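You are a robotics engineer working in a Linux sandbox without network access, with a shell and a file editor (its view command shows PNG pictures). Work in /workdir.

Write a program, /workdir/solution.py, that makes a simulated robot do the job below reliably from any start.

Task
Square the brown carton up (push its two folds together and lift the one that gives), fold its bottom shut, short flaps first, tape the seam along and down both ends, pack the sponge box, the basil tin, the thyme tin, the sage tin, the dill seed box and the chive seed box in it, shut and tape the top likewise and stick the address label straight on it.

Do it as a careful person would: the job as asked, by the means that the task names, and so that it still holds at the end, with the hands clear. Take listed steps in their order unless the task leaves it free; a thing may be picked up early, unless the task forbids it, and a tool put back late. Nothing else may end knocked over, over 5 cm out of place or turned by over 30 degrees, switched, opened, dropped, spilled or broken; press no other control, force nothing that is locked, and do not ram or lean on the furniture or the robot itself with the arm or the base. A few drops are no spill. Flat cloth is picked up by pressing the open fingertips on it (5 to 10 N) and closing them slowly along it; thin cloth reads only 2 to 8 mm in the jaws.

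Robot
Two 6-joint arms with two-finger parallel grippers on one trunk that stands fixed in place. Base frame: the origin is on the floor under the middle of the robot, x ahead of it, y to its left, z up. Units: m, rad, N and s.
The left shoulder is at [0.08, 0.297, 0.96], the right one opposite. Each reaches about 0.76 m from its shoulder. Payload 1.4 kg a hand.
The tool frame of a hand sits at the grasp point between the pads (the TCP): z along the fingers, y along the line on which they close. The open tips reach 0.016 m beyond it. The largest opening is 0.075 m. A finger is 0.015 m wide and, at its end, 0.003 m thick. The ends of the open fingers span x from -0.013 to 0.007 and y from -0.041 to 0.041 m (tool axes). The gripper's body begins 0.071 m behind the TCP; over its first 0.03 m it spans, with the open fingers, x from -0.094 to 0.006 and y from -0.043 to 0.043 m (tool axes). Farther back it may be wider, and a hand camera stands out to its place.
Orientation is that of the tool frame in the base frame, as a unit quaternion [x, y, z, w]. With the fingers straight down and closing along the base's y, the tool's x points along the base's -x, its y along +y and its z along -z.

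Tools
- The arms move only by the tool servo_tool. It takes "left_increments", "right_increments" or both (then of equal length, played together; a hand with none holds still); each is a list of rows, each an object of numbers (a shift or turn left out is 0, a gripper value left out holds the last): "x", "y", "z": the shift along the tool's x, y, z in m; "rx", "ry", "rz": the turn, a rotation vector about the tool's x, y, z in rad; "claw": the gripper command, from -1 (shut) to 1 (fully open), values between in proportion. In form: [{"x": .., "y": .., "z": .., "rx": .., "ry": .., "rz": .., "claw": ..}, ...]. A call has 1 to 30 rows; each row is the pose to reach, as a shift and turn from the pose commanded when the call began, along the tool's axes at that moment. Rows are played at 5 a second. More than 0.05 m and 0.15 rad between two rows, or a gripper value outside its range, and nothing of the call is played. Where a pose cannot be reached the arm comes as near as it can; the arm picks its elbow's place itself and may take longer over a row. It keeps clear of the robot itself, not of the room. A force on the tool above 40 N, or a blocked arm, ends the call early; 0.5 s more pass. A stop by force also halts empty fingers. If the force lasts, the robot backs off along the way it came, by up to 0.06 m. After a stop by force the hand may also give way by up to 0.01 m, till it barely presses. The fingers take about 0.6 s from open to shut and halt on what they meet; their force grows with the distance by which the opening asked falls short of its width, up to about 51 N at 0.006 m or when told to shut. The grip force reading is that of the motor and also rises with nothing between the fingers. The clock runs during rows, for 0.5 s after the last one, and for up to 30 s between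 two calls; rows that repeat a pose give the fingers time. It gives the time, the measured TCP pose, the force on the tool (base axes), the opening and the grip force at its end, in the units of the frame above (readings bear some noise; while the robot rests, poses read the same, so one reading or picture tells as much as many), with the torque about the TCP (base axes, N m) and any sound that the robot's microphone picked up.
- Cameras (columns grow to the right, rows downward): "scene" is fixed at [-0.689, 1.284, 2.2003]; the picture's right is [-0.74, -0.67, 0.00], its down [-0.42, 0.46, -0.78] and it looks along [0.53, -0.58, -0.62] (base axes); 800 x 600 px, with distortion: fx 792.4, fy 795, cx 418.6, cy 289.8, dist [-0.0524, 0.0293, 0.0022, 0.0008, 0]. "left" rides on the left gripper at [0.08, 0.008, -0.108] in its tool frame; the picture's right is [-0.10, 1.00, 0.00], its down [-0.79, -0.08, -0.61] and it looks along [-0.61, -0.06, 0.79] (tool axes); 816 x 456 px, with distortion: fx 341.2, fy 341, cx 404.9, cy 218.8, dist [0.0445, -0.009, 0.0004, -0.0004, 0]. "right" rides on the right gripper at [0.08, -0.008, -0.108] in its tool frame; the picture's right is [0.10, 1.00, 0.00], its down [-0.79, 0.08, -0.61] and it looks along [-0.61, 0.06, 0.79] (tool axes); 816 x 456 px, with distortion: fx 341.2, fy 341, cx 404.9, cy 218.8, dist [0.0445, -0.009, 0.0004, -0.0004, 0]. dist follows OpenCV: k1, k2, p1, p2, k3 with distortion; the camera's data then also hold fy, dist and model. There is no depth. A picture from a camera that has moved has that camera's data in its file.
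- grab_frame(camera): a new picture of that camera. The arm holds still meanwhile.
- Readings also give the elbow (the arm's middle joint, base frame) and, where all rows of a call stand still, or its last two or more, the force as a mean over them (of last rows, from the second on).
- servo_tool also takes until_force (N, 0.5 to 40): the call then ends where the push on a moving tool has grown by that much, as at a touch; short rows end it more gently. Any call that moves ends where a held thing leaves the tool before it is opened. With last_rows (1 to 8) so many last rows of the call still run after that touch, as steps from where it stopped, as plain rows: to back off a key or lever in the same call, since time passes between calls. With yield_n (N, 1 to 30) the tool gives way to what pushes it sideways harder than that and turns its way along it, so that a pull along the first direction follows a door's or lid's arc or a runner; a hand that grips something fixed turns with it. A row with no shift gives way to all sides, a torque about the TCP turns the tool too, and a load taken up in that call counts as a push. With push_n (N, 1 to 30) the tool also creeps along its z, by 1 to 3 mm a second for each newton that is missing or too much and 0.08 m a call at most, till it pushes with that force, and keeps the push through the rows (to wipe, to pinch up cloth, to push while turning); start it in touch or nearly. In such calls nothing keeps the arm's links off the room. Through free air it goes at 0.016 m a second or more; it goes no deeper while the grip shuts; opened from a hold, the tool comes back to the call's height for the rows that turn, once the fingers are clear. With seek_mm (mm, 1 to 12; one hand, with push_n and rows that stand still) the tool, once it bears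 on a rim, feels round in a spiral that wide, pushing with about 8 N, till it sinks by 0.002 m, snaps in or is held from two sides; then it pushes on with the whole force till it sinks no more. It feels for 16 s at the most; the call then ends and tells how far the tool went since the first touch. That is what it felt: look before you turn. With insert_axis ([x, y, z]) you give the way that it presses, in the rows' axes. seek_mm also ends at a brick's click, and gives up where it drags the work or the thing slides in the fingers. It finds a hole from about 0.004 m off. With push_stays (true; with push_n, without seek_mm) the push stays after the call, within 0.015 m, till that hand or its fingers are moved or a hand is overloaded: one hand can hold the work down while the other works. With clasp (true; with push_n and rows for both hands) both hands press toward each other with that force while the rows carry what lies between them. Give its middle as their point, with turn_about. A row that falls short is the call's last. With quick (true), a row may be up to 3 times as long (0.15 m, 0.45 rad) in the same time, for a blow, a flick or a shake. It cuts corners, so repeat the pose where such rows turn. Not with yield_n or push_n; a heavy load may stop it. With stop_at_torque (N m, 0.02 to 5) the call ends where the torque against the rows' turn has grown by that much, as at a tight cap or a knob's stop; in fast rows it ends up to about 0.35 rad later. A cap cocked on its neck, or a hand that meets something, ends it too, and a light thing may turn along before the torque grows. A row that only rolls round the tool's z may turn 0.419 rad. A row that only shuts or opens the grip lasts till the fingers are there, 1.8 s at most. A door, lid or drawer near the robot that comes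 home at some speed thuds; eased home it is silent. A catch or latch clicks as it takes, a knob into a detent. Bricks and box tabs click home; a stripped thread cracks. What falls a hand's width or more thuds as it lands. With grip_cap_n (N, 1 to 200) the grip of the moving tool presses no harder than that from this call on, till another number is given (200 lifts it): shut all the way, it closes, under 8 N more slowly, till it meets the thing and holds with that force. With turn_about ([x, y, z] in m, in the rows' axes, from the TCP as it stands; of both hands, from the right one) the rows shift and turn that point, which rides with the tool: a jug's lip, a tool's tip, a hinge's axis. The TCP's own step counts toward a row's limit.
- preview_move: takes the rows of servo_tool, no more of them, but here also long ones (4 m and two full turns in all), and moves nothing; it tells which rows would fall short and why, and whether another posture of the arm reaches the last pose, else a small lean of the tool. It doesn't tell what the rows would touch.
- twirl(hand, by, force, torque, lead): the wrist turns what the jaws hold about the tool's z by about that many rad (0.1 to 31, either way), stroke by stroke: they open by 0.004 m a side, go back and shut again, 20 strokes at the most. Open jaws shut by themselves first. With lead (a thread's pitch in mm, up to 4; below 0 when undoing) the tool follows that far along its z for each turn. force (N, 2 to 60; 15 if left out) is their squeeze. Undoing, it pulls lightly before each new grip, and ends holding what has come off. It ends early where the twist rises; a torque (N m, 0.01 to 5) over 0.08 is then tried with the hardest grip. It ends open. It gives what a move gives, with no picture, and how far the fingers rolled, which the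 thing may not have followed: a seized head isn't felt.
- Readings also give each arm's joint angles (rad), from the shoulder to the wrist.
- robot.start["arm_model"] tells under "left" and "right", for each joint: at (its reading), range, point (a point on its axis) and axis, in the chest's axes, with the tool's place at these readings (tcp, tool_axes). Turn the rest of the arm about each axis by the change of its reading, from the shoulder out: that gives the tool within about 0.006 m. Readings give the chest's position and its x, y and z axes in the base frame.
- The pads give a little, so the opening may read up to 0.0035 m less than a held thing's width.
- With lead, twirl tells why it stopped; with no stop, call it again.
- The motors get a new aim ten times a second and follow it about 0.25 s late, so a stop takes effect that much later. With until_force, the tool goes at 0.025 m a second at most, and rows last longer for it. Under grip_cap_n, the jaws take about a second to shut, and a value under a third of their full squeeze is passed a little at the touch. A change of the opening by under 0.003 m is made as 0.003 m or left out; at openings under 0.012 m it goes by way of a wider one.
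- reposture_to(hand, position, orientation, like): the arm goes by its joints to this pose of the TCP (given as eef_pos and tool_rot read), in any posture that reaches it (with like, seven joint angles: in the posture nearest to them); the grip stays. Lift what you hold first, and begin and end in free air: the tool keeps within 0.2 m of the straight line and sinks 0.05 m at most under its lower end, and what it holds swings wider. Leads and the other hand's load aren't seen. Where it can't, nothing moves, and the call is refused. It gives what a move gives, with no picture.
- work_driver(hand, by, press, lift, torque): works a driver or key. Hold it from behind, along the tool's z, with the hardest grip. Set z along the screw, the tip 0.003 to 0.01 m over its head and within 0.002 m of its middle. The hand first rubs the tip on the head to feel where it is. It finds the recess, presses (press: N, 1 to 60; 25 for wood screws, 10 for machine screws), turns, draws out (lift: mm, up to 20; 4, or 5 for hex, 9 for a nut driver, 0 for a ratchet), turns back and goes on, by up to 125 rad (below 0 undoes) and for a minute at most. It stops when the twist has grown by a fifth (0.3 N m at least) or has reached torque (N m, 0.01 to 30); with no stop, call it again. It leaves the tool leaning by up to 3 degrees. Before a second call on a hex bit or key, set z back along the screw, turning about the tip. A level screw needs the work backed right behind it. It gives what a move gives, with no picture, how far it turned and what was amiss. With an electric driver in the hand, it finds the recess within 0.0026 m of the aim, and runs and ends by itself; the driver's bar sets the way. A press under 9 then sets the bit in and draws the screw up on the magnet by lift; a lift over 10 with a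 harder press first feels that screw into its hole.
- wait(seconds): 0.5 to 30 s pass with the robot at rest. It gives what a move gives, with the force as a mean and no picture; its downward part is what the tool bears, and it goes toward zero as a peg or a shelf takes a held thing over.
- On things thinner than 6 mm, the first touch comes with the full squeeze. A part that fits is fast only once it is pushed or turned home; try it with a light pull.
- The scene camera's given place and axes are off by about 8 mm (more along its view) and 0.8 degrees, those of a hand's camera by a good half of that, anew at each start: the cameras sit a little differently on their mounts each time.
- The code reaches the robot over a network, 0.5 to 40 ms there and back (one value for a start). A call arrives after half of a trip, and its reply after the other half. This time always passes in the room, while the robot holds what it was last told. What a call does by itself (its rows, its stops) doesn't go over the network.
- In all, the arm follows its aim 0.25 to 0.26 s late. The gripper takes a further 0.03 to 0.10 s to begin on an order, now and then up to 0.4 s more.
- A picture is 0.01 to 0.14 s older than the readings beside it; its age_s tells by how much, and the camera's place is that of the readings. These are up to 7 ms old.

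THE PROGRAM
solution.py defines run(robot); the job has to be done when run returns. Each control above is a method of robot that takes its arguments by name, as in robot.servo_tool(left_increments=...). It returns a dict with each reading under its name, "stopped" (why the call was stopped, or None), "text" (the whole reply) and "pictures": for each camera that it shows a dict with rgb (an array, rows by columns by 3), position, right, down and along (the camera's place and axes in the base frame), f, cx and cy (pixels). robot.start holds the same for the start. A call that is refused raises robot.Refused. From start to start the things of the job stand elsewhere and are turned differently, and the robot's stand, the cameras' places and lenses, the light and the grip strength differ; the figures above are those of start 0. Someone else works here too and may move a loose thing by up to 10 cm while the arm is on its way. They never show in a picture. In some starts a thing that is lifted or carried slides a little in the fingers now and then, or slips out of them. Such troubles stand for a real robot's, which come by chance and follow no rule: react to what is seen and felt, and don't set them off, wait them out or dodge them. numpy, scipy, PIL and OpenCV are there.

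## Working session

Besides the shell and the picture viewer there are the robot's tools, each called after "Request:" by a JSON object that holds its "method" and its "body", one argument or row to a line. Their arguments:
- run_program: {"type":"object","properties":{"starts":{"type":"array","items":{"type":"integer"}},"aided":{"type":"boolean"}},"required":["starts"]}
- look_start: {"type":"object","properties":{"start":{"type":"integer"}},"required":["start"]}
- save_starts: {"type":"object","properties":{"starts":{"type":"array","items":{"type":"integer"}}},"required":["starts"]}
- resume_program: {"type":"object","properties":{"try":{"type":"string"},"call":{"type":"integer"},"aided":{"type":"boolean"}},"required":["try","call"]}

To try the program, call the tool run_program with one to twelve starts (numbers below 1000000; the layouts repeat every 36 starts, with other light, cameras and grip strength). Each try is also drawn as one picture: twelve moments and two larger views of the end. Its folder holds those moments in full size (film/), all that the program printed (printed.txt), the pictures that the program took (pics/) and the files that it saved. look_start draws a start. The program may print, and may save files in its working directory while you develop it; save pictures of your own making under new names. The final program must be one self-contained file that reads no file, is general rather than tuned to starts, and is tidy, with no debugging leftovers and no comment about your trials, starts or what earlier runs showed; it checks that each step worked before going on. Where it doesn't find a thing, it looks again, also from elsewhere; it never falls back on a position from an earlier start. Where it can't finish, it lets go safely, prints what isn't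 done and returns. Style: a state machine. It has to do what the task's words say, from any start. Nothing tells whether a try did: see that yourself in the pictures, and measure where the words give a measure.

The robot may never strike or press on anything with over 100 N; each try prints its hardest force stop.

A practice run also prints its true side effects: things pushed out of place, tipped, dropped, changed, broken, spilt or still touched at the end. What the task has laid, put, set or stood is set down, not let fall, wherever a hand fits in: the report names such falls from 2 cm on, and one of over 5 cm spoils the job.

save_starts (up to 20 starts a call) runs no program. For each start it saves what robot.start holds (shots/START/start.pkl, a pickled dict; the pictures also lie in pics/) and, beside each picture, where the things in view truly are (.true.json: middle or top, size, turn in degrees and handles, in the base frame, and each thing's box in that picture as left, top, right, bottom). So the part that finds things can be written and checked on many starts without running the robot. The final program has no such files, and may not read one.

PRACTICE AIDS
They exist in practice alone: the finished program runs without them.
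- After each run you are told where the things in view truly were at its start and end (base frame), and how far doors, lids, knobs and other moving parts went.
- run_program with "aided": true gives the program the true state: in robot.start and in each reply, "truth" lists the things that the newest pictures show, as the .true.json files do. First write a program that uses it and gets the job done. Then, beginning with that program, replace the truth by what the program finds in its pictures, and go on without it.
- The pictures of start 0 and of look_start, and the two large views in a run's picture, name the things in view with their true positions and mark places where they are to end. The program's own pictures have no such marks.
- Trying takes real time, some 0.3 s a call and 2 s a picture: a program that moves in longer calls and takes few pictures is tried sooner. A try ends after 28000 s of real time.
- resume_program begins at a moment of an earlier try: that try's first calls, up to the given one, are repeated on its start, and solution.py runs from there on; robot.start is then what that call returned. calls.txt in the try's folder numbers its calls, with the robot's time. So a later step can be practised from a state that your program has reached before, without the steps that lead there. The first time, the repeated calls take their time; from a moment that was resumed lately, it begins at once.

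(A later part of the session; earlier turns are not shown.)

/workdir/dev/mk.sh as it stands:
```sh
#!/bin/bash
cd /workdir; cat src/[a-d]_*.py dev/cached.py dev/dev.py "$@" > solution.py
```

```bash
cd /workdir; head -c 29000 src/h_job.py
```

```text
# ------------------------------------------------------------------ the job

class State(Enum):
    SURVEY = 'find the things'
    SQUARE = 'square the carton up'
    STAND = 'stand it bottom up'
    FOLD_SHORT = 'fold the short flaps'
    FOLD_LONG = 'fold the long flaps'
    TAPE = 'tape the seam'
    TURN = 'turn the carton upright'
    PACK = 'pack the goods'
    RETURN_GUN = 'put the tape gun back'
    LABEL = 'stick the label on'
    DONE = 'done'


class Job:
    """Each state looks at the work and, unless it finds its step done, acts and comes round to look again."""

    def __init__(self, rig, bench, eyes):
        self.rig, self.bench, self.eyes = rig, bench, eyes
        self.attempt = 0
        self.hold = None
        self.packed = []
        self.squeeze, self.fold_height, self.spreads = 17, -0.0005, 0

    # ---- helpers

    def commands(self, frame, touches):
        return {hand: self.rig.poised(hand, frame @ T, frame[:3, :3] @ force) for hand, (T, force) in touches.items()}

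    def work(self, frame, *touches, **options):
        self.rig.move(*(self.commands(frame, touch) for touch in touches), **options)

    def reach(self, frame, touches, opening=0.0):
        """Bring the hands through free air to these touches, and make sure that the carton is still there."""
        for hand, T in self.commands(frame, touches).items():
            self.rig.travel(hand, T, opening)
        self.eyes.confirm_carton(touches)

    def room(self, hand, poses, ignore, enough=0.015):
        """How freely a hand can take these poses, up to what is enough."""
        joints = [inverse(hand, T) for T in poses]
        return min(min(enough, enough * margin / 0.15, self.rig.clearance(hand, q, 0.04, ignore)) for q, margin in joints)

    def parking(self):
        """The gun turned on its board so that the right hand can take it either way round."""
        def parked(back, turn):
            return self.bench.station @ pose((-back, 0.015, 0), Rz(rad(turn))) @ pose((-0.04, -0.012, 0))

        def worth(way):
            rooms = [self.room(RIGHT, [parked(*way) @ hold], ('gun', 'board', 'table', 'carton'), 0.03)
                     for hold in (TAPING_HOLD, *CARRYING_HOLDS)]
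            return min(rooms[0], max(rooms[1:])) - 0.03 * abs(way[0] - 0.12) - 1e-4 * abs(way[1] - 60)

        return parked(*max(grid((0.12, 0.105, 0.09, 0.075), (50, 60, 70, 80)), key=worth))

    def expect(self, **changes):
        self.bench.set_carton(replace(self.bench.carton, **changes))

    def site(self, carton, yaws, touches, held=(), beyond=0.0):
        """The best place for a carton, turned by one of the yaws, for these touches, with the gun held so and room beyond it."""
        rig, yaws = self.rig, rad(yaws)
        height = 0 if carton.lie is Lie.TUBE else carton.crease[2, 3] - TABLE
        low, high = carton.bounds[0], carton.bounds[1] + X * beyond
        outline = balls(np.unique(np.r_[grid(np.linspace(low[0], high[0], 7), (low[1], high[1]), (0.004, high[2])),
                                        grid((low[0], high[0]), np.linspace(low[1], high[1], 9), (0.004, high[2]))], axis=0))
        poses = [(hand, raised(T, height), NO_LOAD, len(touch) > 1 and hand == [*touch][-1])
                 for touch in touches for hand, (T, _) in touch.items()]
        poses += [(RIGHT, raised(G, height) @ TAPING_HOLD, carried(inv(TAPING_HOLD), GUN_SHAPE), True) for G in held]
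        things = rig.around(('carton', 'table'))
        others = rig.around(('carton', 'table', 'gun')) if held else things
        things = things + list(gun_boxes(self.parking).values())

        def worth(place):
            ring = carried(place, outline)
            rooms = [rig.gaps(ring, things).min(), self.bench.on_the_table(ring) + 0.05]
            if min(rooms) < 0.002:
                return min(rooms) - 1
            arms = {}
            for hand, T, load, paired in poses:
                q, margin = inverse(hand, place @ T)
                if margin < -0.4:
                    return margin
                arms[hand] = rig.shape(hand, q, 0.0)
                rooms += [0.1 * margin, rig.gaps(np.r_[arms[hand], carried(place @ T, load)], others).min()]
                if paired:
                    rooms.append(between(arms[LEFT], arms[RIGHT]) - 0.008 * (not held))
            rooms = np.minimum(rooms, 0.02)
            return rooms.min() + rooms.mean() - 0.01 * norm(apart(place, carton.place) * vec(1, 0.1))

        if min(yaws) - 0.1 < yaw_of(carton.place) < max(yaws) + 0.1:
            staying = worth(carton.place) + 0.008
        else:
            staying = -np.inf
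        if staying > 0.04:
            return carton.place
        places = grid(np.arange(0.32, 0.58, 0.03), np.arange(-0.18, 0.23, 0.03), yaws)
        x, y, yaw = max(places, key=lambda place: worth(standing_at(*place)))
        best = max((standing_at(x + dx, y + dy, yaw) for dx, dy in grid(*[(-0.012, 0, 0.012)] * 2)), key=worth)
        return carton.place if staying >= worth(best) else best

    def shove(self, goal):
        """Slide the standing carton between the fingertips to another place; false if it is there already."""
        carton = self.bench.carton
        if goal is carton.place:
            return False
        start, end = carton.crease, replace(carton, place=goal).crease
        self.reach(start, at_ends(0.025, height=0.005))
        self.work(start, at_ends(force=3), speed=0.04, dwell=1)
        self.rig.move(*(self.commands(blend(start, end, t), at_ends(force=3)) for t in np.linspace(0, 1, 7)[1:]),
                      speed=0.05, turn=0.25, dwell=2)
        self.expect(place=goal)
        self.work(end, at_ends(0.025, height=0.005), speed=0.05)
        return True

    def settle(self, yaws, touches, **needs):
        """Bring the standing carton to where these touches can be made; gives the frame of its upper crease."""
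        if self.shove(self.site(self.bench.carton, yaws, touches, **needs)):
            self.eyes.find_carton()
        return self.bench.carton.crease

    def recover(self, trouble):
        """Come clear after a step that failed, lay down what is still held, and look at what became of the things."""
        rig, bench = self.rig, self.bench
        if isinstance(trouble, Slipped) and self.hold is not None:
            G = rig.at(RIGHT) @ inv(self.hold)
            self.release_gun(standing_at(G[0, 3], G[1, 3], yaw_of(G), GUN_HEIGHT))
        for hand in HANDS:
            rig.back_off(hand)
        if self.hold is not None:
            self.park_gun()
        if bench.carton:
            self.eyes.find_carton()

    # ---- squaring and standing up

    def square(self):
        tube = self.eyes.find_carton()
        if tube.opening > rad(72):
            return State.STAND
        if tube.opening < rad(10):
            self.drag(self.site(tube, (-10, 0, 10), SQUARING))
        self.open_up(self.bench.carton)
        return State.SQUARE

    def drag(self, goal):
        start = self.bench.carton.place
        if goal is start:
            return
        self.reach(start, on_flat(0.04))
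        self.work(start, on_flat(0.006), on_flat(0, 5), speed=0.06, dwell=2)
        self.rig.move(*(self.commands(blend(start, goal, t), on_flat(0, 5)) for t in (0.33, 0.67, 1)),
                      speed=0.04, turn=0.2, dwell=2)
        self.expect(place=goal)
        self.work(goal, on_flat(0.04))
        self.eyes.find_carton()

    def open_up(self, tube):
        """Push the folds together, then lay the tube over the other way so that it springs back to square."""
        rig, C, start = self.rig, tube.place, tube.opening * (tube.opening > rad(10))
        goal = self.site(replace(tube, place=C @ pose(-0.12 * Y), opening=rad(150)), (-10, 0, 10), SQUARED)
        self.reach(C, at_folds(0, gap=0.012, height=0.05))
        self.work(C, {hand: (raised(T, -T[2, 3] - T[2, 2] * FINGERTIP[2]), -3 * Z) for hand, (T, _) in at_folds(0, gap=0.012).items()},
                  speed=0.04, dwell=2)
        table = {hand: rig.tip(hand)[2] - TABLE - 0.0007 + self.fold_height * (hand == RIGHT) for hand in HANDS}

        def folds(angle, force=0.0, gap=0.0, height=0.0):
            return {hand: (raised(T, table[hand]), push) for hand, (T, push) in at_folds(angle, force, gap, height).items()}

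        self.work(C, folds(start, gap=0.012, height=0.002), folds(start, gap=0.002, height=0.001), speed=0.04, dwell=1)
        self.work(C, folds(start, gap=-0.003, height=0.0005), folds(start, 3, -0.003), folds(start, 5), speed=0.025, dwell=1)
        table[RIGHT] += 0.8 * (apply(C @ folds(start)[RIGHT][0], FINGERTIP) - rig.tip(RIGHT))[2]
        self.work(C, folds(start, 5), folds(start, 8), speed=0.025, dwell=1)
        if not start:
            self.break_open(C, folds)
        easing = ((35, 14, 0), (45, 10, 0), (55, 7, 0.15), (65, 5, 0.4), (75, 3, 1))
        rig.move(*(self.commands(blend(C, goal, part), at_folds(rad(angle), force))
                   for angle, force, part in easing if rad(angle) > start), speed=0.04, turn=0.3, dwell=1)

        def over(angle, inward=0.0, down=0.0, gap=0.0):
            return {RIGHT: (at_folds(rad(angle), gap=gap, height=1.5 * gap - 0.002)[RIGHT][0], vec(0, inward, -down))}

        self.work(goal, over(88, 3, 3), over(88, 3, 10), speed=0.04, dwell=1)
        self.work(goal, *({LEFT: at_folds(0, gap=gap, height=height)[LEFT]} for gap, height in ((0.04, 0.04), (0.12, 0.12), (0.24, 0.2))))
        self.work(goal, over(100, 2, 9), over(112, 1, 7), over(125, 0, 5), over(140, 0, 4), over(150, 0, 3), speed=0.05, dwell=10)
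        self.work(goal, *(over(angle, gap=0.003) for angle in (135, 120, 105, 90, 75)), over(75, gap=0.03), speed=0.06)
        self.expect(place=goal, opening=rad(85))

    def break_open(self, C, folds):
        """Squeeze the flat carton and lift one fold; if it gives, the fingertips come a little nearer to each other."""
        def span():
            return norm(self.rig.tip(LEFT) - self.rig.tip(RIGHT))

        self.work(C, folds(rad(2.5), 12), folds(rad(3.5), 15), folds(rad(6), self.squeeze), speed=0.03, dwell=3)
        flat = span()
        if flat > 0.335:
            self.work(C, *(folds(rad(angle), self.squeeze) for angle in (11, 18)), folds(rad(26), 17), speed=0.04, dwell=2)
        if not 0.004 < flat - span() < 0.03:
            self.work(C, folds(rad(8), 11), folds(rad(3), 6), folds(0), at_folds(0, gap=0.012, height=0.01), speed=0.04)
            if flat > 0.335:
                self.squeeze, self.fold_height = min(self.squeeze + 3, 26), self.fold_height + 0.0005
            else:
                self.fold_height -= 0.001
            raise Trouble('the folds did not give')

    def stand(self):
        rig, carton = self.rig, self.bench.carton
        if carton.lie is Lie.BOTTOM_UP:
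            return State.FOLD_SHORT
        lying = carton.place @ pose(-Y * 0.076 * np.cos(carton.opening))
        goal = self.site(replace(carton, lie=Lie.BOTTOM_UP), FOLDING_YAWS, FOLDING)

        def worth(way):
            reach, tip, pinch, turn = flipping(*way, lying, goal)
            return self.room(way[0], reach + tip + turn, ('carton',)) - 0.01 * way[1]

        hand, slant = max(itertools.product(HANDS, rad((30, 45, 60))), key=worth)
        reach, tip, pinch, turn = flipping(hand, slant, lying, goal)
        rig.travel(OTHER[hand], REST[OTHER[hand]])
        rig.travel(hand, reach[0], 0.04)
        self.eyes.confirm_carton([hand])
        try:
            rig.follow(hand, reach[1], *tip, speed=0.05)
            rig.follow(hand, pinch, speed=0.03, opening={hand: 0}, dwell=3, grip_cap_n=200)
            rig.follow(hand, *turn, speed=0.08, dwell=1)
            rig.follow(hand, raised(turn[-1], -0.028), speed=0.03, dwell=1)
        finally:
            rig.grip(hand, 0.04)
            rig.follow(hand, rig.aim[hand] @ pose(-Z * 0.05))
            self.eyes.find_carton(Carton(goal, Lie.BOTTOM_UP, carton.opening), carton)
        return State.STAND

    # ---- folding

    def spread(self, B):
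        """Bend the long flaps out a little: leaning in, they would bar the way of the short ones."""
        self.reach(B, spreading(-0.018, 0.04))
        self.work(B, spreading(-0.018), speed=0.05)
        self.work(B, spreading(0), spreading(min(0.009 + 0.002 * self.spreads, 0.015), force=3.5), speed=0.02, dwell=10)
        self.work(B, spreading(-0.015), spreading(-0.015, 0.04), speed=0.04)
        self.spreads += 1
        self.eyes.find_carton()

    def fold_short(self):
        flaps = self.bench.carton.flaps
        if flaps[1::2].min() > rad(78):
            return State.FOLD_LONG
        B = self.settle(FOLDING_YAWS, FOLDING)
        if flaps[::2].max() > rad(3) or self.bench.carton.lie is Lie.UPRIGHT or self.attempt:
            self.spread(B)
            B = self.settle(FOLDING_YAWS, FOLDING)
        self.reach(B, on_short_flaps(0, gap=0.025))
        self.work(B, *(on_short_flaps(a, 4) for a in rad(np.linspace(0, 160, 17))), speed=0.06)
        self.rig.wait(8)
        self.work(B, *(on_short_flaps(a) for a in rad(np.linspace(160, 60, 11))), on_short_flaps(rad(60), gap=0.03), speed=0.06)
        self.expect(flaps=rad((0, 86, 0, 86)))
        self.eyes.find_carton()
        return State.FOLD_SHORT

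    def fold_long(self):
        flaps = self.bench.carton.flaps
        if flaps[::2].min() > rad(40):
            return State.TAPE
        B = self.settle(FOLDING_YAWS, FOLDING)
        for hand in (RIGHT, LEFT):
            if flaps[2 if hand == RIGHT else 0] <= rad(40):
                self.fold_flap(B, hand, beside_folded=hand == LEFT or flaps[0] > rad(40))
        self.eyes.find_carton()
        return State.FOLD_LONG

    def fold_flap(self, B, hand, beside_folded):
        """Fold one long flap down while the other hand keeps the carton from sliding."""
        other, stop = OTHER[hand], -0.015 if beside_folded else 0.035

        def folding(angle, pressed=True):
            radius = 0.061 - angle / 9000
            push = 4.4 * min(1, angle / 12) * vec(np.cos(rad(angle)), 0, -np.sin(rad(angle)) - 0.3) * pressed
            return {hand: on_long_flap(hand, rad(angle), radius, -8 * Z if angle == 90 and pressed else push),
                    other: on_long_flap(other, rad(1.6 * push[0]) * (stop > 0), stop, push * X, gap=0.002 * (angle == 90))}

        self.reach(B, {other: on_long_flap(other, 0, max(stop, 0.01), gap=0.022), hand: on_long_flap(hand, 0, 0.061, gap=0.022)})
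        self.work(B, {other: on_long_flap(other, 0, stop, gap=0.015)})
        self.work(B, *map(folding, (0, 6, 12, 20, 30, 45, 60, 75, 88, 90)), speed=0.04)
        self.rig.wait(7)
        self.work(B, *({hand: folding(angle, False)[hand]} for angle in (80, 65, 50, 35, 20)),
                  {other: on_long_flap(other, 0, max(stop, 0.01), gap=0.022), hand: on_long_flap(hand, rad(15), 0.075, gap=0.02)}, speed=0.06)
        flaps = self.bench.carton.flaps.copy()
        flaps[2 if hand == RIGHT else 0] = rad(52)
        self.expect(flaps=flaps)

    # ---- taping

    def take_gun(self, hold):
        rig = self.rig
        for _ in range(3):
            G = self.bench.gun
            rig.travel(RIGHT, raised(G @ hold, 0.07), 0.05)
            if apart(self.eyes.find_gun(), G)[0] < 0.015:
                break
        G = self.bench.gun
        rig.follow(RIGHT, raised(G @ hold, 0.045), G @ hold, speed=0.05, dwell=1)
        rig.grip(RIGHT, 0)
        if abs(rig.width(RIGHT) - HANDLE_WIDTH) > 0.005:
            rig.grip(RIGHT, 0.05)
            raise Trouble('the hand missed the tape gun')
        self.hold, rig.loads[RIGHT] = hold, carried(inv(hold), GUN_SHAPE)
        self.bench.set_gun(None)
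        return G

    def put_gun(self, G):
        rig, hold = self.rig, self.hold
        rig.follow(RIGHT, bearing(raised(G, 0.003), hold), speed=0.05)
        rig.follow(RIGHT, G @ hold, speed=0.03, dwell=1)
        self.release_gun(G)

    def release_gun(self, G):
        self.hold, self.rig.loads[RIGHT] = None, NO_LOAD
        self.bench.set_gun(G)
        self.rig.grip(RIGHT, 0.05)
        self.rig.follow(RIGHT, raised(self.rig.aim[RIGHT], 0.07))
        self.eyes.find_gun()

    def park_gun(self):
        self.rig.travel(RIGHT, bearing(raised(self.parking, 0.05), self.hold), speed=0.15)
        self.put_gun(self.parking)

    def move_gun(self, goal):
        """Carry the gun low over its board to another place on it."""
        way = [raised(blend(self.bench.gun, goal, t), height) for t in (0, 0.5, 1) for height in (0, 0.04)]
        start = self.take_gun(max(CARRYING_HOLDS, key=lambda hold: self.room(RIGHT, [G @ hold for G in way], ('gun', 'board'))))
        self.rig.follow(RIGHT, *(bearing(raised(blend(start, goal, t), 0.03), self.hold) for t in np.linspace(0, 1, 5)), speed=0.07)
        self.put_gun(goal)

    def tape(self):
        rig, bench = self.rig, self.bench
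        if bench.carton.flaps.min() > rad(80):
            return State.TURN if bench.carton.lie is Lie.BOTTOM_UP else State.RETURN_GUN
        if apart(bench.gun, self.parking)[1] > rad(20):
            self.move_gun(self.parking)
        B = self.settle((48, 56, 64), [astride(), on_corner()], held=TAPING)
        G = self.take_gun(TAPING_HOLD)
        rig.follow(RIGHT, bearing(raised(G, 0.06), self.hold), speed=0.08)
        rig.travel(RIGHT, bearing(B @ on_seam(-0.16, 0.03), self.hold), speed=0.15)
        self.reach(B, astride(0.09), 0.055)
        self.hold = self.eyes.find_hold(self.hold)
        rig.loads[RIGHT] = carried(inv(self.hold), GUN_SHAPE)
        self.lay_tape(B)
        rig.travel(LEFT, REST[LEFT])
        self.park_gun()
        self.eyes.find_carton()
        return State.TAPE

    def lay_tape(self, B):
        """Roll the tape up one short wall, along the seam and down the other, then cut it."""
        rig, lead = self.rig, np.zeros(3)

        def gun(along, height, lean=0, push=NO_FORCE):
            command = bearing(B @ on_seam(along, height, lean), self.hold, B[:3, :3] @ push)
            return {RIGHT: shifted(command, B[:3, :3] @ (lead * (push == 0)))}

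        def roll(along, height, lean=0, push=NO_FORCE, speed=0.04, within=0.004):
            """The tape holds the soft arm back, so the command leads by as much as the roller is seen to lag."""
            for _ in range(4):
                rig.move(gun(along, height, lean, push), speed=speed, turn=0.3, dwell=1)
                miss = vec(0, along, height + 0.003) - apply(inv(B) @ rig.at(RIGHT) @ inv(self.hold), ROLLER)
                if push.any():
                    miss *= (push == 0) * (0, 1, 1)
                if norm(miss) < within:
                    return
                lead[:] = np.clip(lead + 0.8 * miss, -0.025, 0.025)

        def left(touch):
            return self.commands(B, touch)

        roll(-0.16, -0.055, speed=0.08)
        self.work(B, astride(0.06), astride(0.01), astride(force=-20 * Z), speed=0.05, dwell=2)
        self.expect(flaps=rad([90] * 4))
        rig.move(gun(-0.14, -0.06), gun(-0.125, -0.06, 0, 6.5 * Y) | left(astride(force=-20 * Z - 4 * Y)), speed=0.04, dwell=2)
        roll(-0.125, -0.012, 0, 6.5 * Y, speed=0.03)
        rig.move(gun(-0.128, -0.006) | left(astride(force=-20 * Z)), speed=0.04)
        roll(-0.128, 0.017)
        roll(-0.104, 0.017)
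        lead[2] = 0
        rig.move(gun(-0.102, 0.0115, 0, -7 * Z), speed=0.04, dwell=1)
        roll(-0.055, 0.0115, 0, -7 * Z, speed=0.03, within=0.01)
        self.work(B, astride(0.06), speed=0.06)
        rig.travel(LEFT, left(on_corner(0.025))[LEFT], 0)
        self.work(B, on_corner(force=2), on_corner(force=20), speed=0.06, dwell=2)
        rig.move(gun(0.03, 0.0115, 26, -7 * Z), speed=0.05, turn=0.3)
        roll(0.102, 0.0115, 52, -7 * Z, speed=0.05)
        rig.move(gun(0.108, 0.014, 52), speed=0.04)
        roll(0.13, 0.013, 52)
        roll(0.13, -0.008, 52)
        lead[1] = 0
        rig.move(gun(0.125, -0.012, 52, -5.5 * Y), speed=0.04, dwell=1)
        rig.move(gun(0.125, -0.04, 52, -5.5 * Y), speed=0.03, dwell=1)
        rig.move(gun(0.125, -0.06, 52, -5.5 * Y), speed=0.03, dwell=1)
        for lean in (40, 33):
            rig.move(gun(0.125, -0.06, lean, -5.5 * Y), speed=0.04, turn=0.25, dwell=2)
        lead[:] = 0
        rig.move(gun(0.135, -0.06, 36), gun(0.155, -0.04, 40), speed=0.05)
        self.work(B, on_corner(force=2), speed=0.05, dwell=1)
        rig.move(gun(0.15, 0.035, 45) | left(on_corner(0.04)), gun(0.03, 0.045, 26), gun(-0.08, 0.05), speed=0.09)

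    def return_gun(self):
        distance, angle = apart(self.bench.gun, self.bench.station)
        if distance < 0.02 and angle < rad(12):
            return State.LABEL
        self.move_gun(self.bench.station)
        return State.RETURN_GUN

    # ---- turning over and packing

    def turn(self):
        carton = self.bench.carton
        if carton.lie is Lie.UPRIGHT:
            return State.PACK
        if carton.lie is Lie.BOTTOM_UP:
            self.settle((-8, 0, 8), TURNING, beyond=0.05)
            self.swing(FIRST_QUARTER, Lie.ON_SIDE)
        else:
            self.swing(SECOND_QUARTER, Lie.UPRIGHT)
        return State.TURN

    def swing(self, way, lie):
        """Lift the carton on an off-centre axle, so that it swings, and roll it on to a quarter turn."""
        carton, (start, top, *roll) = self.bench.carton, np.array(way)
        C = carton.place
        self.reach(C, on_axle(*start, gap=0.02))
        try:
            self.work(C, on_axle(*start, force=8), speed=0.05, dwell=1)
            self.work(C, *(on_axle(*start + (top - start) * t, force=8) for t in (0.35, 0.7, 1)), speed=0.04, turn=0.3, dwell=2)
            self.work(C, *(on_axle(*stop, force=8) for stop in roll), speed=0.04, dwell=2)
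            self.work(C, on_axle(*roll[-1], gap=0.02), speed=0.05)
        finally:
            self.eyes.find_carton(Carton(C @ pose(X * roll[-1][0]), lie, carton.opening), carton)

    def pack(self):
        waiting = [ware for ware in WARES if ware not in self.packed]
        if not waiting:
            return State.FOLD_SHORT
        if not self.packed:
            if self.bench.carton.flaps[::2].max() > rad(9):
                self.spread(self.settle(FOLDING_YAWS, FOLDING))
            self.settle((-35, -20, -5), PACKING)
            self.rig.travel(RIGHT, REST[RIGHT])
        self.stow(waiting[0], self.pick(waiting[0]))
        self.eyes.find_carton()
        return State.PACK

    def pick(self, ware):
        """Take a ware by its top with the left hand; gives the hand's lean."""
        rig, opening, ideal = self.rig, min(JAW, ware.size[1] + 0.022), packing_lean(ware.along)
        ways = grid(rad(np.arange(0, 360, 45 if ware.round else 180)), ideal + rad((-25, -15, -8, 0, 8)))
        for _ in range(3):
            place = self.bench.wares[ware.name]

            def worth(way):
                q, margin = inverse(LEFT, place @ pose(R=Rz(way[0])) @ on_ware(ware, way[1]))
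                room = rig.clearance(LEFT, q, opening, ('table', 'tray', ware.name))
                return 3 * min(margin, 0.15) + 40 * min(room, 0.012) - 0.02 * abs(q[5]) - 0.3 * abs(way[1] - ideal)

            turn, lean = max(ways, key=worth)
            grasp = pose(R=Rz(turn)) @ on_ware(ware, lean)
            rig.travel(LEFT, raised(place @ grasp, 0.06), opening)
            if apart(self.eyes.find_ware(ware), place)[0] < 0.015:
                break
        T = self.bench.wares[ware.name] @ grasp
        rig.follow(LEFT, raised(T, 0.035), T, speed=0.06, dwell=1)
        rig.grip(LEFT, 0, force=15)
        if abs(rig.width(LEFT) - ware.size[1]) > 0.005:
            rig.grip(LEFT, opening)
            raise Trouble(f'the hand missed the {ware.name}')
        rig.loads[LEFT] = balls(inv(grasp)[:3, 3], ware.size[2] / 2 + 0.005)
        rig.follow(LEFT, raised(T, 0.06))
        self.bench.forget(ware.name)
        return lean

    def stow(self, ware, lean):
        rig, floor = self.rig, raised(self.bench.carton.place, 0.008)
        boxes, held = shaft(floor) + rig.around(('carton', 'table')), inv(on_ware(ware, lean))

        def fitted(across, along, height, room, hold):
            T = floor @ in_carton(ware, lean, across, along, height)
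            T = rig.eased(LEFT, T, held[:3, 3], boxes, ware.size[1] + 0.006, room, hold)
            thing = inv(floor) @ T @ held
            return raised(T, height + abs(thing[2, :3]) @ ware.size / 2 - thing[2, 3])

        over = 0.006 + max(other.base + other.size[2] for other in self.packed or [ware])
        way = [fitted(0, 0.023, height, 0.012, 0.3) for height in (0.19, 0.14, 0.11, over + 0.015)]
        down = [fitted(ware.across, ware.along, over, 0.005, 1), fitted(ware.across, ware.along, ware.base + 0.003, 0.005, 2)]
        rig.travel(LEFT, way[0])
        try:
            rig.follow(LEFT, *way[1:], speed=0.08)
            rig.follow(LEFT, *down, speed=0.04, dwell=1)
            rig.loads[LEFT] = NO_LOAD
            rig.grip(LEFT, ware.size[1] + 0.008)
            self.packed.append(ware)
            rig.follow(LEFT, raised(down[-1], max(0.03, over - ware.base)), way[-1], speed=0.05)
            if ware is WARES[0]:
                rig.grip(LEFT, 0)
                rig.follow(LEFT, *(rig.eased(LEFT, floor @ T, FINGERTIP, boxes, 0.0, 0.005, 2) for T in MAKING_ROOM), speed=0.04)
        finally:
            rig.loads[LEFT] = NO_LOAD
            rig.follow(LEFT, *way[2::-1])

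    # ---- labelling

    def label(self):
        rig = self.rig
        B = self.settle((-10, 0, 10), LABELLING)
        L = self.eyes.find_label()
        if L is None:
            return State.DONE
        rig.travel(RIGHT, L @ on_label(-0.03, 0.06), 0.024)
        rig.follow(RIGHT, L @ on_label(-0.03, 0.004), L @ on_label(), speed=0.04, dwell=1)
        rig.follow(RIGHT, L @ on_label(0.003, 0.009), speed=0.02, dwell=2, opening={RIGHT: 0.01})
        rig.follow(RIGHT, L @ on_label(0.005, 0.012), speed=0.02, dwell=1)
        rig.grip(RIGHT, 0, force=20)
        rig.follow(RIGHT, L @ on_label(0.008, 0.035), L @ on_label(0.02, 0.07), L @ on_label(0.02, 0.15), speed=0.04)
        self.lay_label(B)
        return State.LABEL

    def lay_label(self, B):
        """Set the hanging end down, lay the rest after it, and hold it down while the jaws let go."""
        rig = self.rig
        self.reach(B, smoothing(0.13, 0.06))
        rig.follow(RIGHT, B @ unrolling(52, 0.065), speed=0.1)
        rig.follow(RIGHT, B @ unrolling(52, 0.035), speed=0.06, dwell=3)
        B = B @ self.eyes.find_hanging_label(B)
        rig.follow(RIGHT, B @ unrolling(52, 0.02), *(B @ unrolling(slope) for slope in (52, 42, 30, 20, 10, 2)), speed=0.035, dwell=1)
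        self.dab(B, np.linspace(0.048, -0.005, 5))
        rig.follow(RIGHT, B @ unrolling(2, 0.004), opening={RIGHT: 0.01}, dwell=3)
        rig.follow(RIGHT, B @ pose(-0.04 * Y) @ unrolling(2, 0.004), speed=0.03)
        rig.follow(RIGHT, B @ pose(-0.1 * Y) @ unrolling(2, 0.04))
        self.dab(B, np.linspace(-0.005, -0.05, 5))
        self.work(B, smoothing(-0.05, 0.05), speed=0.06)

    def dab(self, B, places):
        """Press the label down at these places along it; a stroke would drag the carton."""
        for before, along in zip(np.r_[places[0], places], places):
            self.work(B, smoothing(before, 0.008), smoothing(along, 0.008), smoothing(along, force=3.5), speed=0.06, dwell=2)
```

```bash
cd /workdir; tail -c +29001 src/h_job.py; cat dev2/data.py; cat dev2/mk.sh dev2/x2.py dev2/x3.py
```

```text
"""offline access to recorded looks"""
import sys,glob,pickle,os,importlib,time
os.environ.setdefault('OMP_NUM_THREADS','1'); os.environ.setdefault('OPENBLAS_NUM_THREADS','1')
sys.path.insert(0,'/workdir'); sys.path.insert(0,'/workdir/dev')
src=''.join(open(f).read() for f in sorted(glob.glob('/workdir/src/[a-z]_*.py')))
open('/tmp/srcall.py','w').write(src); exec(compile(src,'/tmp/srcall.py','exec'),globals())
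np.set_printoptions(precision=4,suppress=True,linewidth=200)
def thaw(d):
    v=View(dict(rgb=cv2.imdecode(d['png'],1),f=d['lens'][0,0],fy=d['lens'][1,1],cx=d['lens'][0,2],cy=d['lens'][1,2],dist=d['dist']),d['hand'],d['q'],np.zeros(15),d['opening'],d['other_arm']); v.pose=d['pose']; return v
def files(run,kind='*'): return sorted(glob.glob(f'/workdir/runs/{run}*/look*_{kind}.pkl'))
def load(f):
    d=pickle.load(open(f,'rb')); d['views']=[thaw(v) for v in d['views']]; d['name']=f.split('/')[-2].replace('start','')+':'+f.split('look')[-1][:3]
    if int(d['name'][:3])<92:
        dz=-1e-3*DZ.get(start_of(d),-4)
        for v in d['views']: v.pose=raised(v.pose,dz)
        d['at']={h:raised(T,dz) for h,T in d['at'].items()}
        if 'marks' in d: d['marks']=d['marks']+Z*dz
    return d
DZ={16:-4.2,18:-2.2,19:-2.4,3:-7.1,2:-2.6,5:-4.3,7:-4.5,0:-3.5}
def cart(c): return Carton(c[0],Lie[c[1]],c[2],c[3])
def bright(im,g=0.7): return (255*(im/255.)**g).astype('uint8')
def show(ims,cols=2,scale=1.0):
    ims=[cv2.resize(i,None,fx=scale,fy=scale,interpolation=cv2.INTER_AREA) for i in ims]; h=max(i.shape[0] for i in ims); w=max(i.shape[1] for i in ims); cols=min(cols,len(ims))
    W=np.zeros((h*((len(ims)+cols-1)//cols),w*cols,3),'uint8')
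    for k,i in enumerate(ims): W[k//cols*h:k//cols*h+i.shape[0],k%cols*w:k%cols*w+i.shape[1]]=i if i.ndim==3 else i[...,None]
    cv2.imwrite('/tmp/m.png',W[...,::-1])
def ortho(v,z=TABLE,x=(0.15,0.85),y=(-0.8,0.75),res=0.002):
    xs=np.arange(x[1],x[0],-res); ys=np.arange(y[1],y[0],-res); P=np.stack([*np.meshgrid(xs,ys,indexing='ij'),np.full((len(xs),len(ys)),z)],-1)
    return cv2.remap(v.rgb,v.project(P).astype('float32'),None,cv2.INTER_LINEAR)
def start_of(d): return int(d['name'].split('_')[1].split(':')[0])
def station_of(start):
    from lay import layout
    L=layout(start)['address label']; return standing_at(*L['centre'][:2],rad(L['yaw']+90),GUN_HEIGHT)@pose((0.005,0.137,0))
def cvals(c): return np.r_[c.place[:2,3],yaw_of(c.place),0,c.opening,c.flaps]
def overlay(fit,k,edges=False,crop=True,zoom=1):
    v=fit.views[k]; im=bright(v.rgb).copy(); im[~v.free]//=2
    if edges: im[v.edge_distance.min(0)==0]=(0,0,255)
    px,n,b,l=in_picture(v,fit.points[:,fit.seen[k]]); ev=lookup(v.evidence(1.3),b,px); ok=lookup(v.free[None],0,px)
    im=cv2.resize(im,None,fx=zoom,fy=zoom,interpolation=cv2.INTER_CUBIC)
    for p,e in zip(px[ok],ev[ok]): cv2.circle(im,tuple((((p+.5)*zoom-.5)*8).round().astype(int)),8,(0,255,0) if e>30 else (255,0,0),-1,cv2.LINE_AA,3)
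    if crop and ok.any():
        lo=np.maximum(px[ok].min(0)*zoom-15,0).astype(int); hi=(px[ok].max(0)*zoom+15).astype(int); im=im[lo[1]:hi[1],lo[0]:hi[0]]
    return np.ascontiguousarray(im)
SIZES=np.r_[0.01,0.01,0.05,0.002,0.03,[0.1]*4]
import hashlib,inspect
_sharp=sharp_edges; _key=hashlib.md5(src[src.index('def edge_filter'):src.index('class View')].encode()).hexdigest()[:6]; os.makedirs('/tmp/ec',exist_ok=True)
def sharp_edges(rgb):
    f='/tmp/ec/'+_key+hashlib.md5(rgb[::7,::7].tobytes()).hexdigest()[:16]+'.png'
    if not os.path.exists(f): cv2.imwrite(f+'t.png',sum(e.astype('uint16')<<k for k,e in enumerate(_sharp(rgb)))); os.rename(f+'t.png',f)
    m=cv2.imread(f,-1); return [(m>>k)&1>0 for k in range(BINS)]
def cfit(c,views): return Fit(functools.partial(carton_shape,c.lie),cvals(c),views)
def ware_truth(d,w):
    t=d['truth'].get(w.name); return t and standing_at(*t['centre'][:2],rad(t['yaw']+90*(w.name[0]=='c')),t['centre'][2])
def surveys():
    seen={}
    for r in ('082','084','085','086','088','091'):
        for f in files(r,'survey'): seen[f.split('start')[1].split('/')[0]+('' if r!='091' else 'b')]=f
    return list(seen.values())
#!/bin/bash
cd /workdir; cat src/[a-z]_*.py dev/cached.py dev2/over.py "$@" > solution.py
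def run(robot):
    job=begin(robot,which(robot)); drive(job,[State.DONE],repeats=3)
    for h in HANDS: job.rig.travel(h,REST[h])
def run(robot):
    job=begin(robot,which(robot)); job.eyes.find_carton(); drive(job,[State.DONE],repeats=3)
    for h in HANDS: job.rig.travel(h,REST[h])
```

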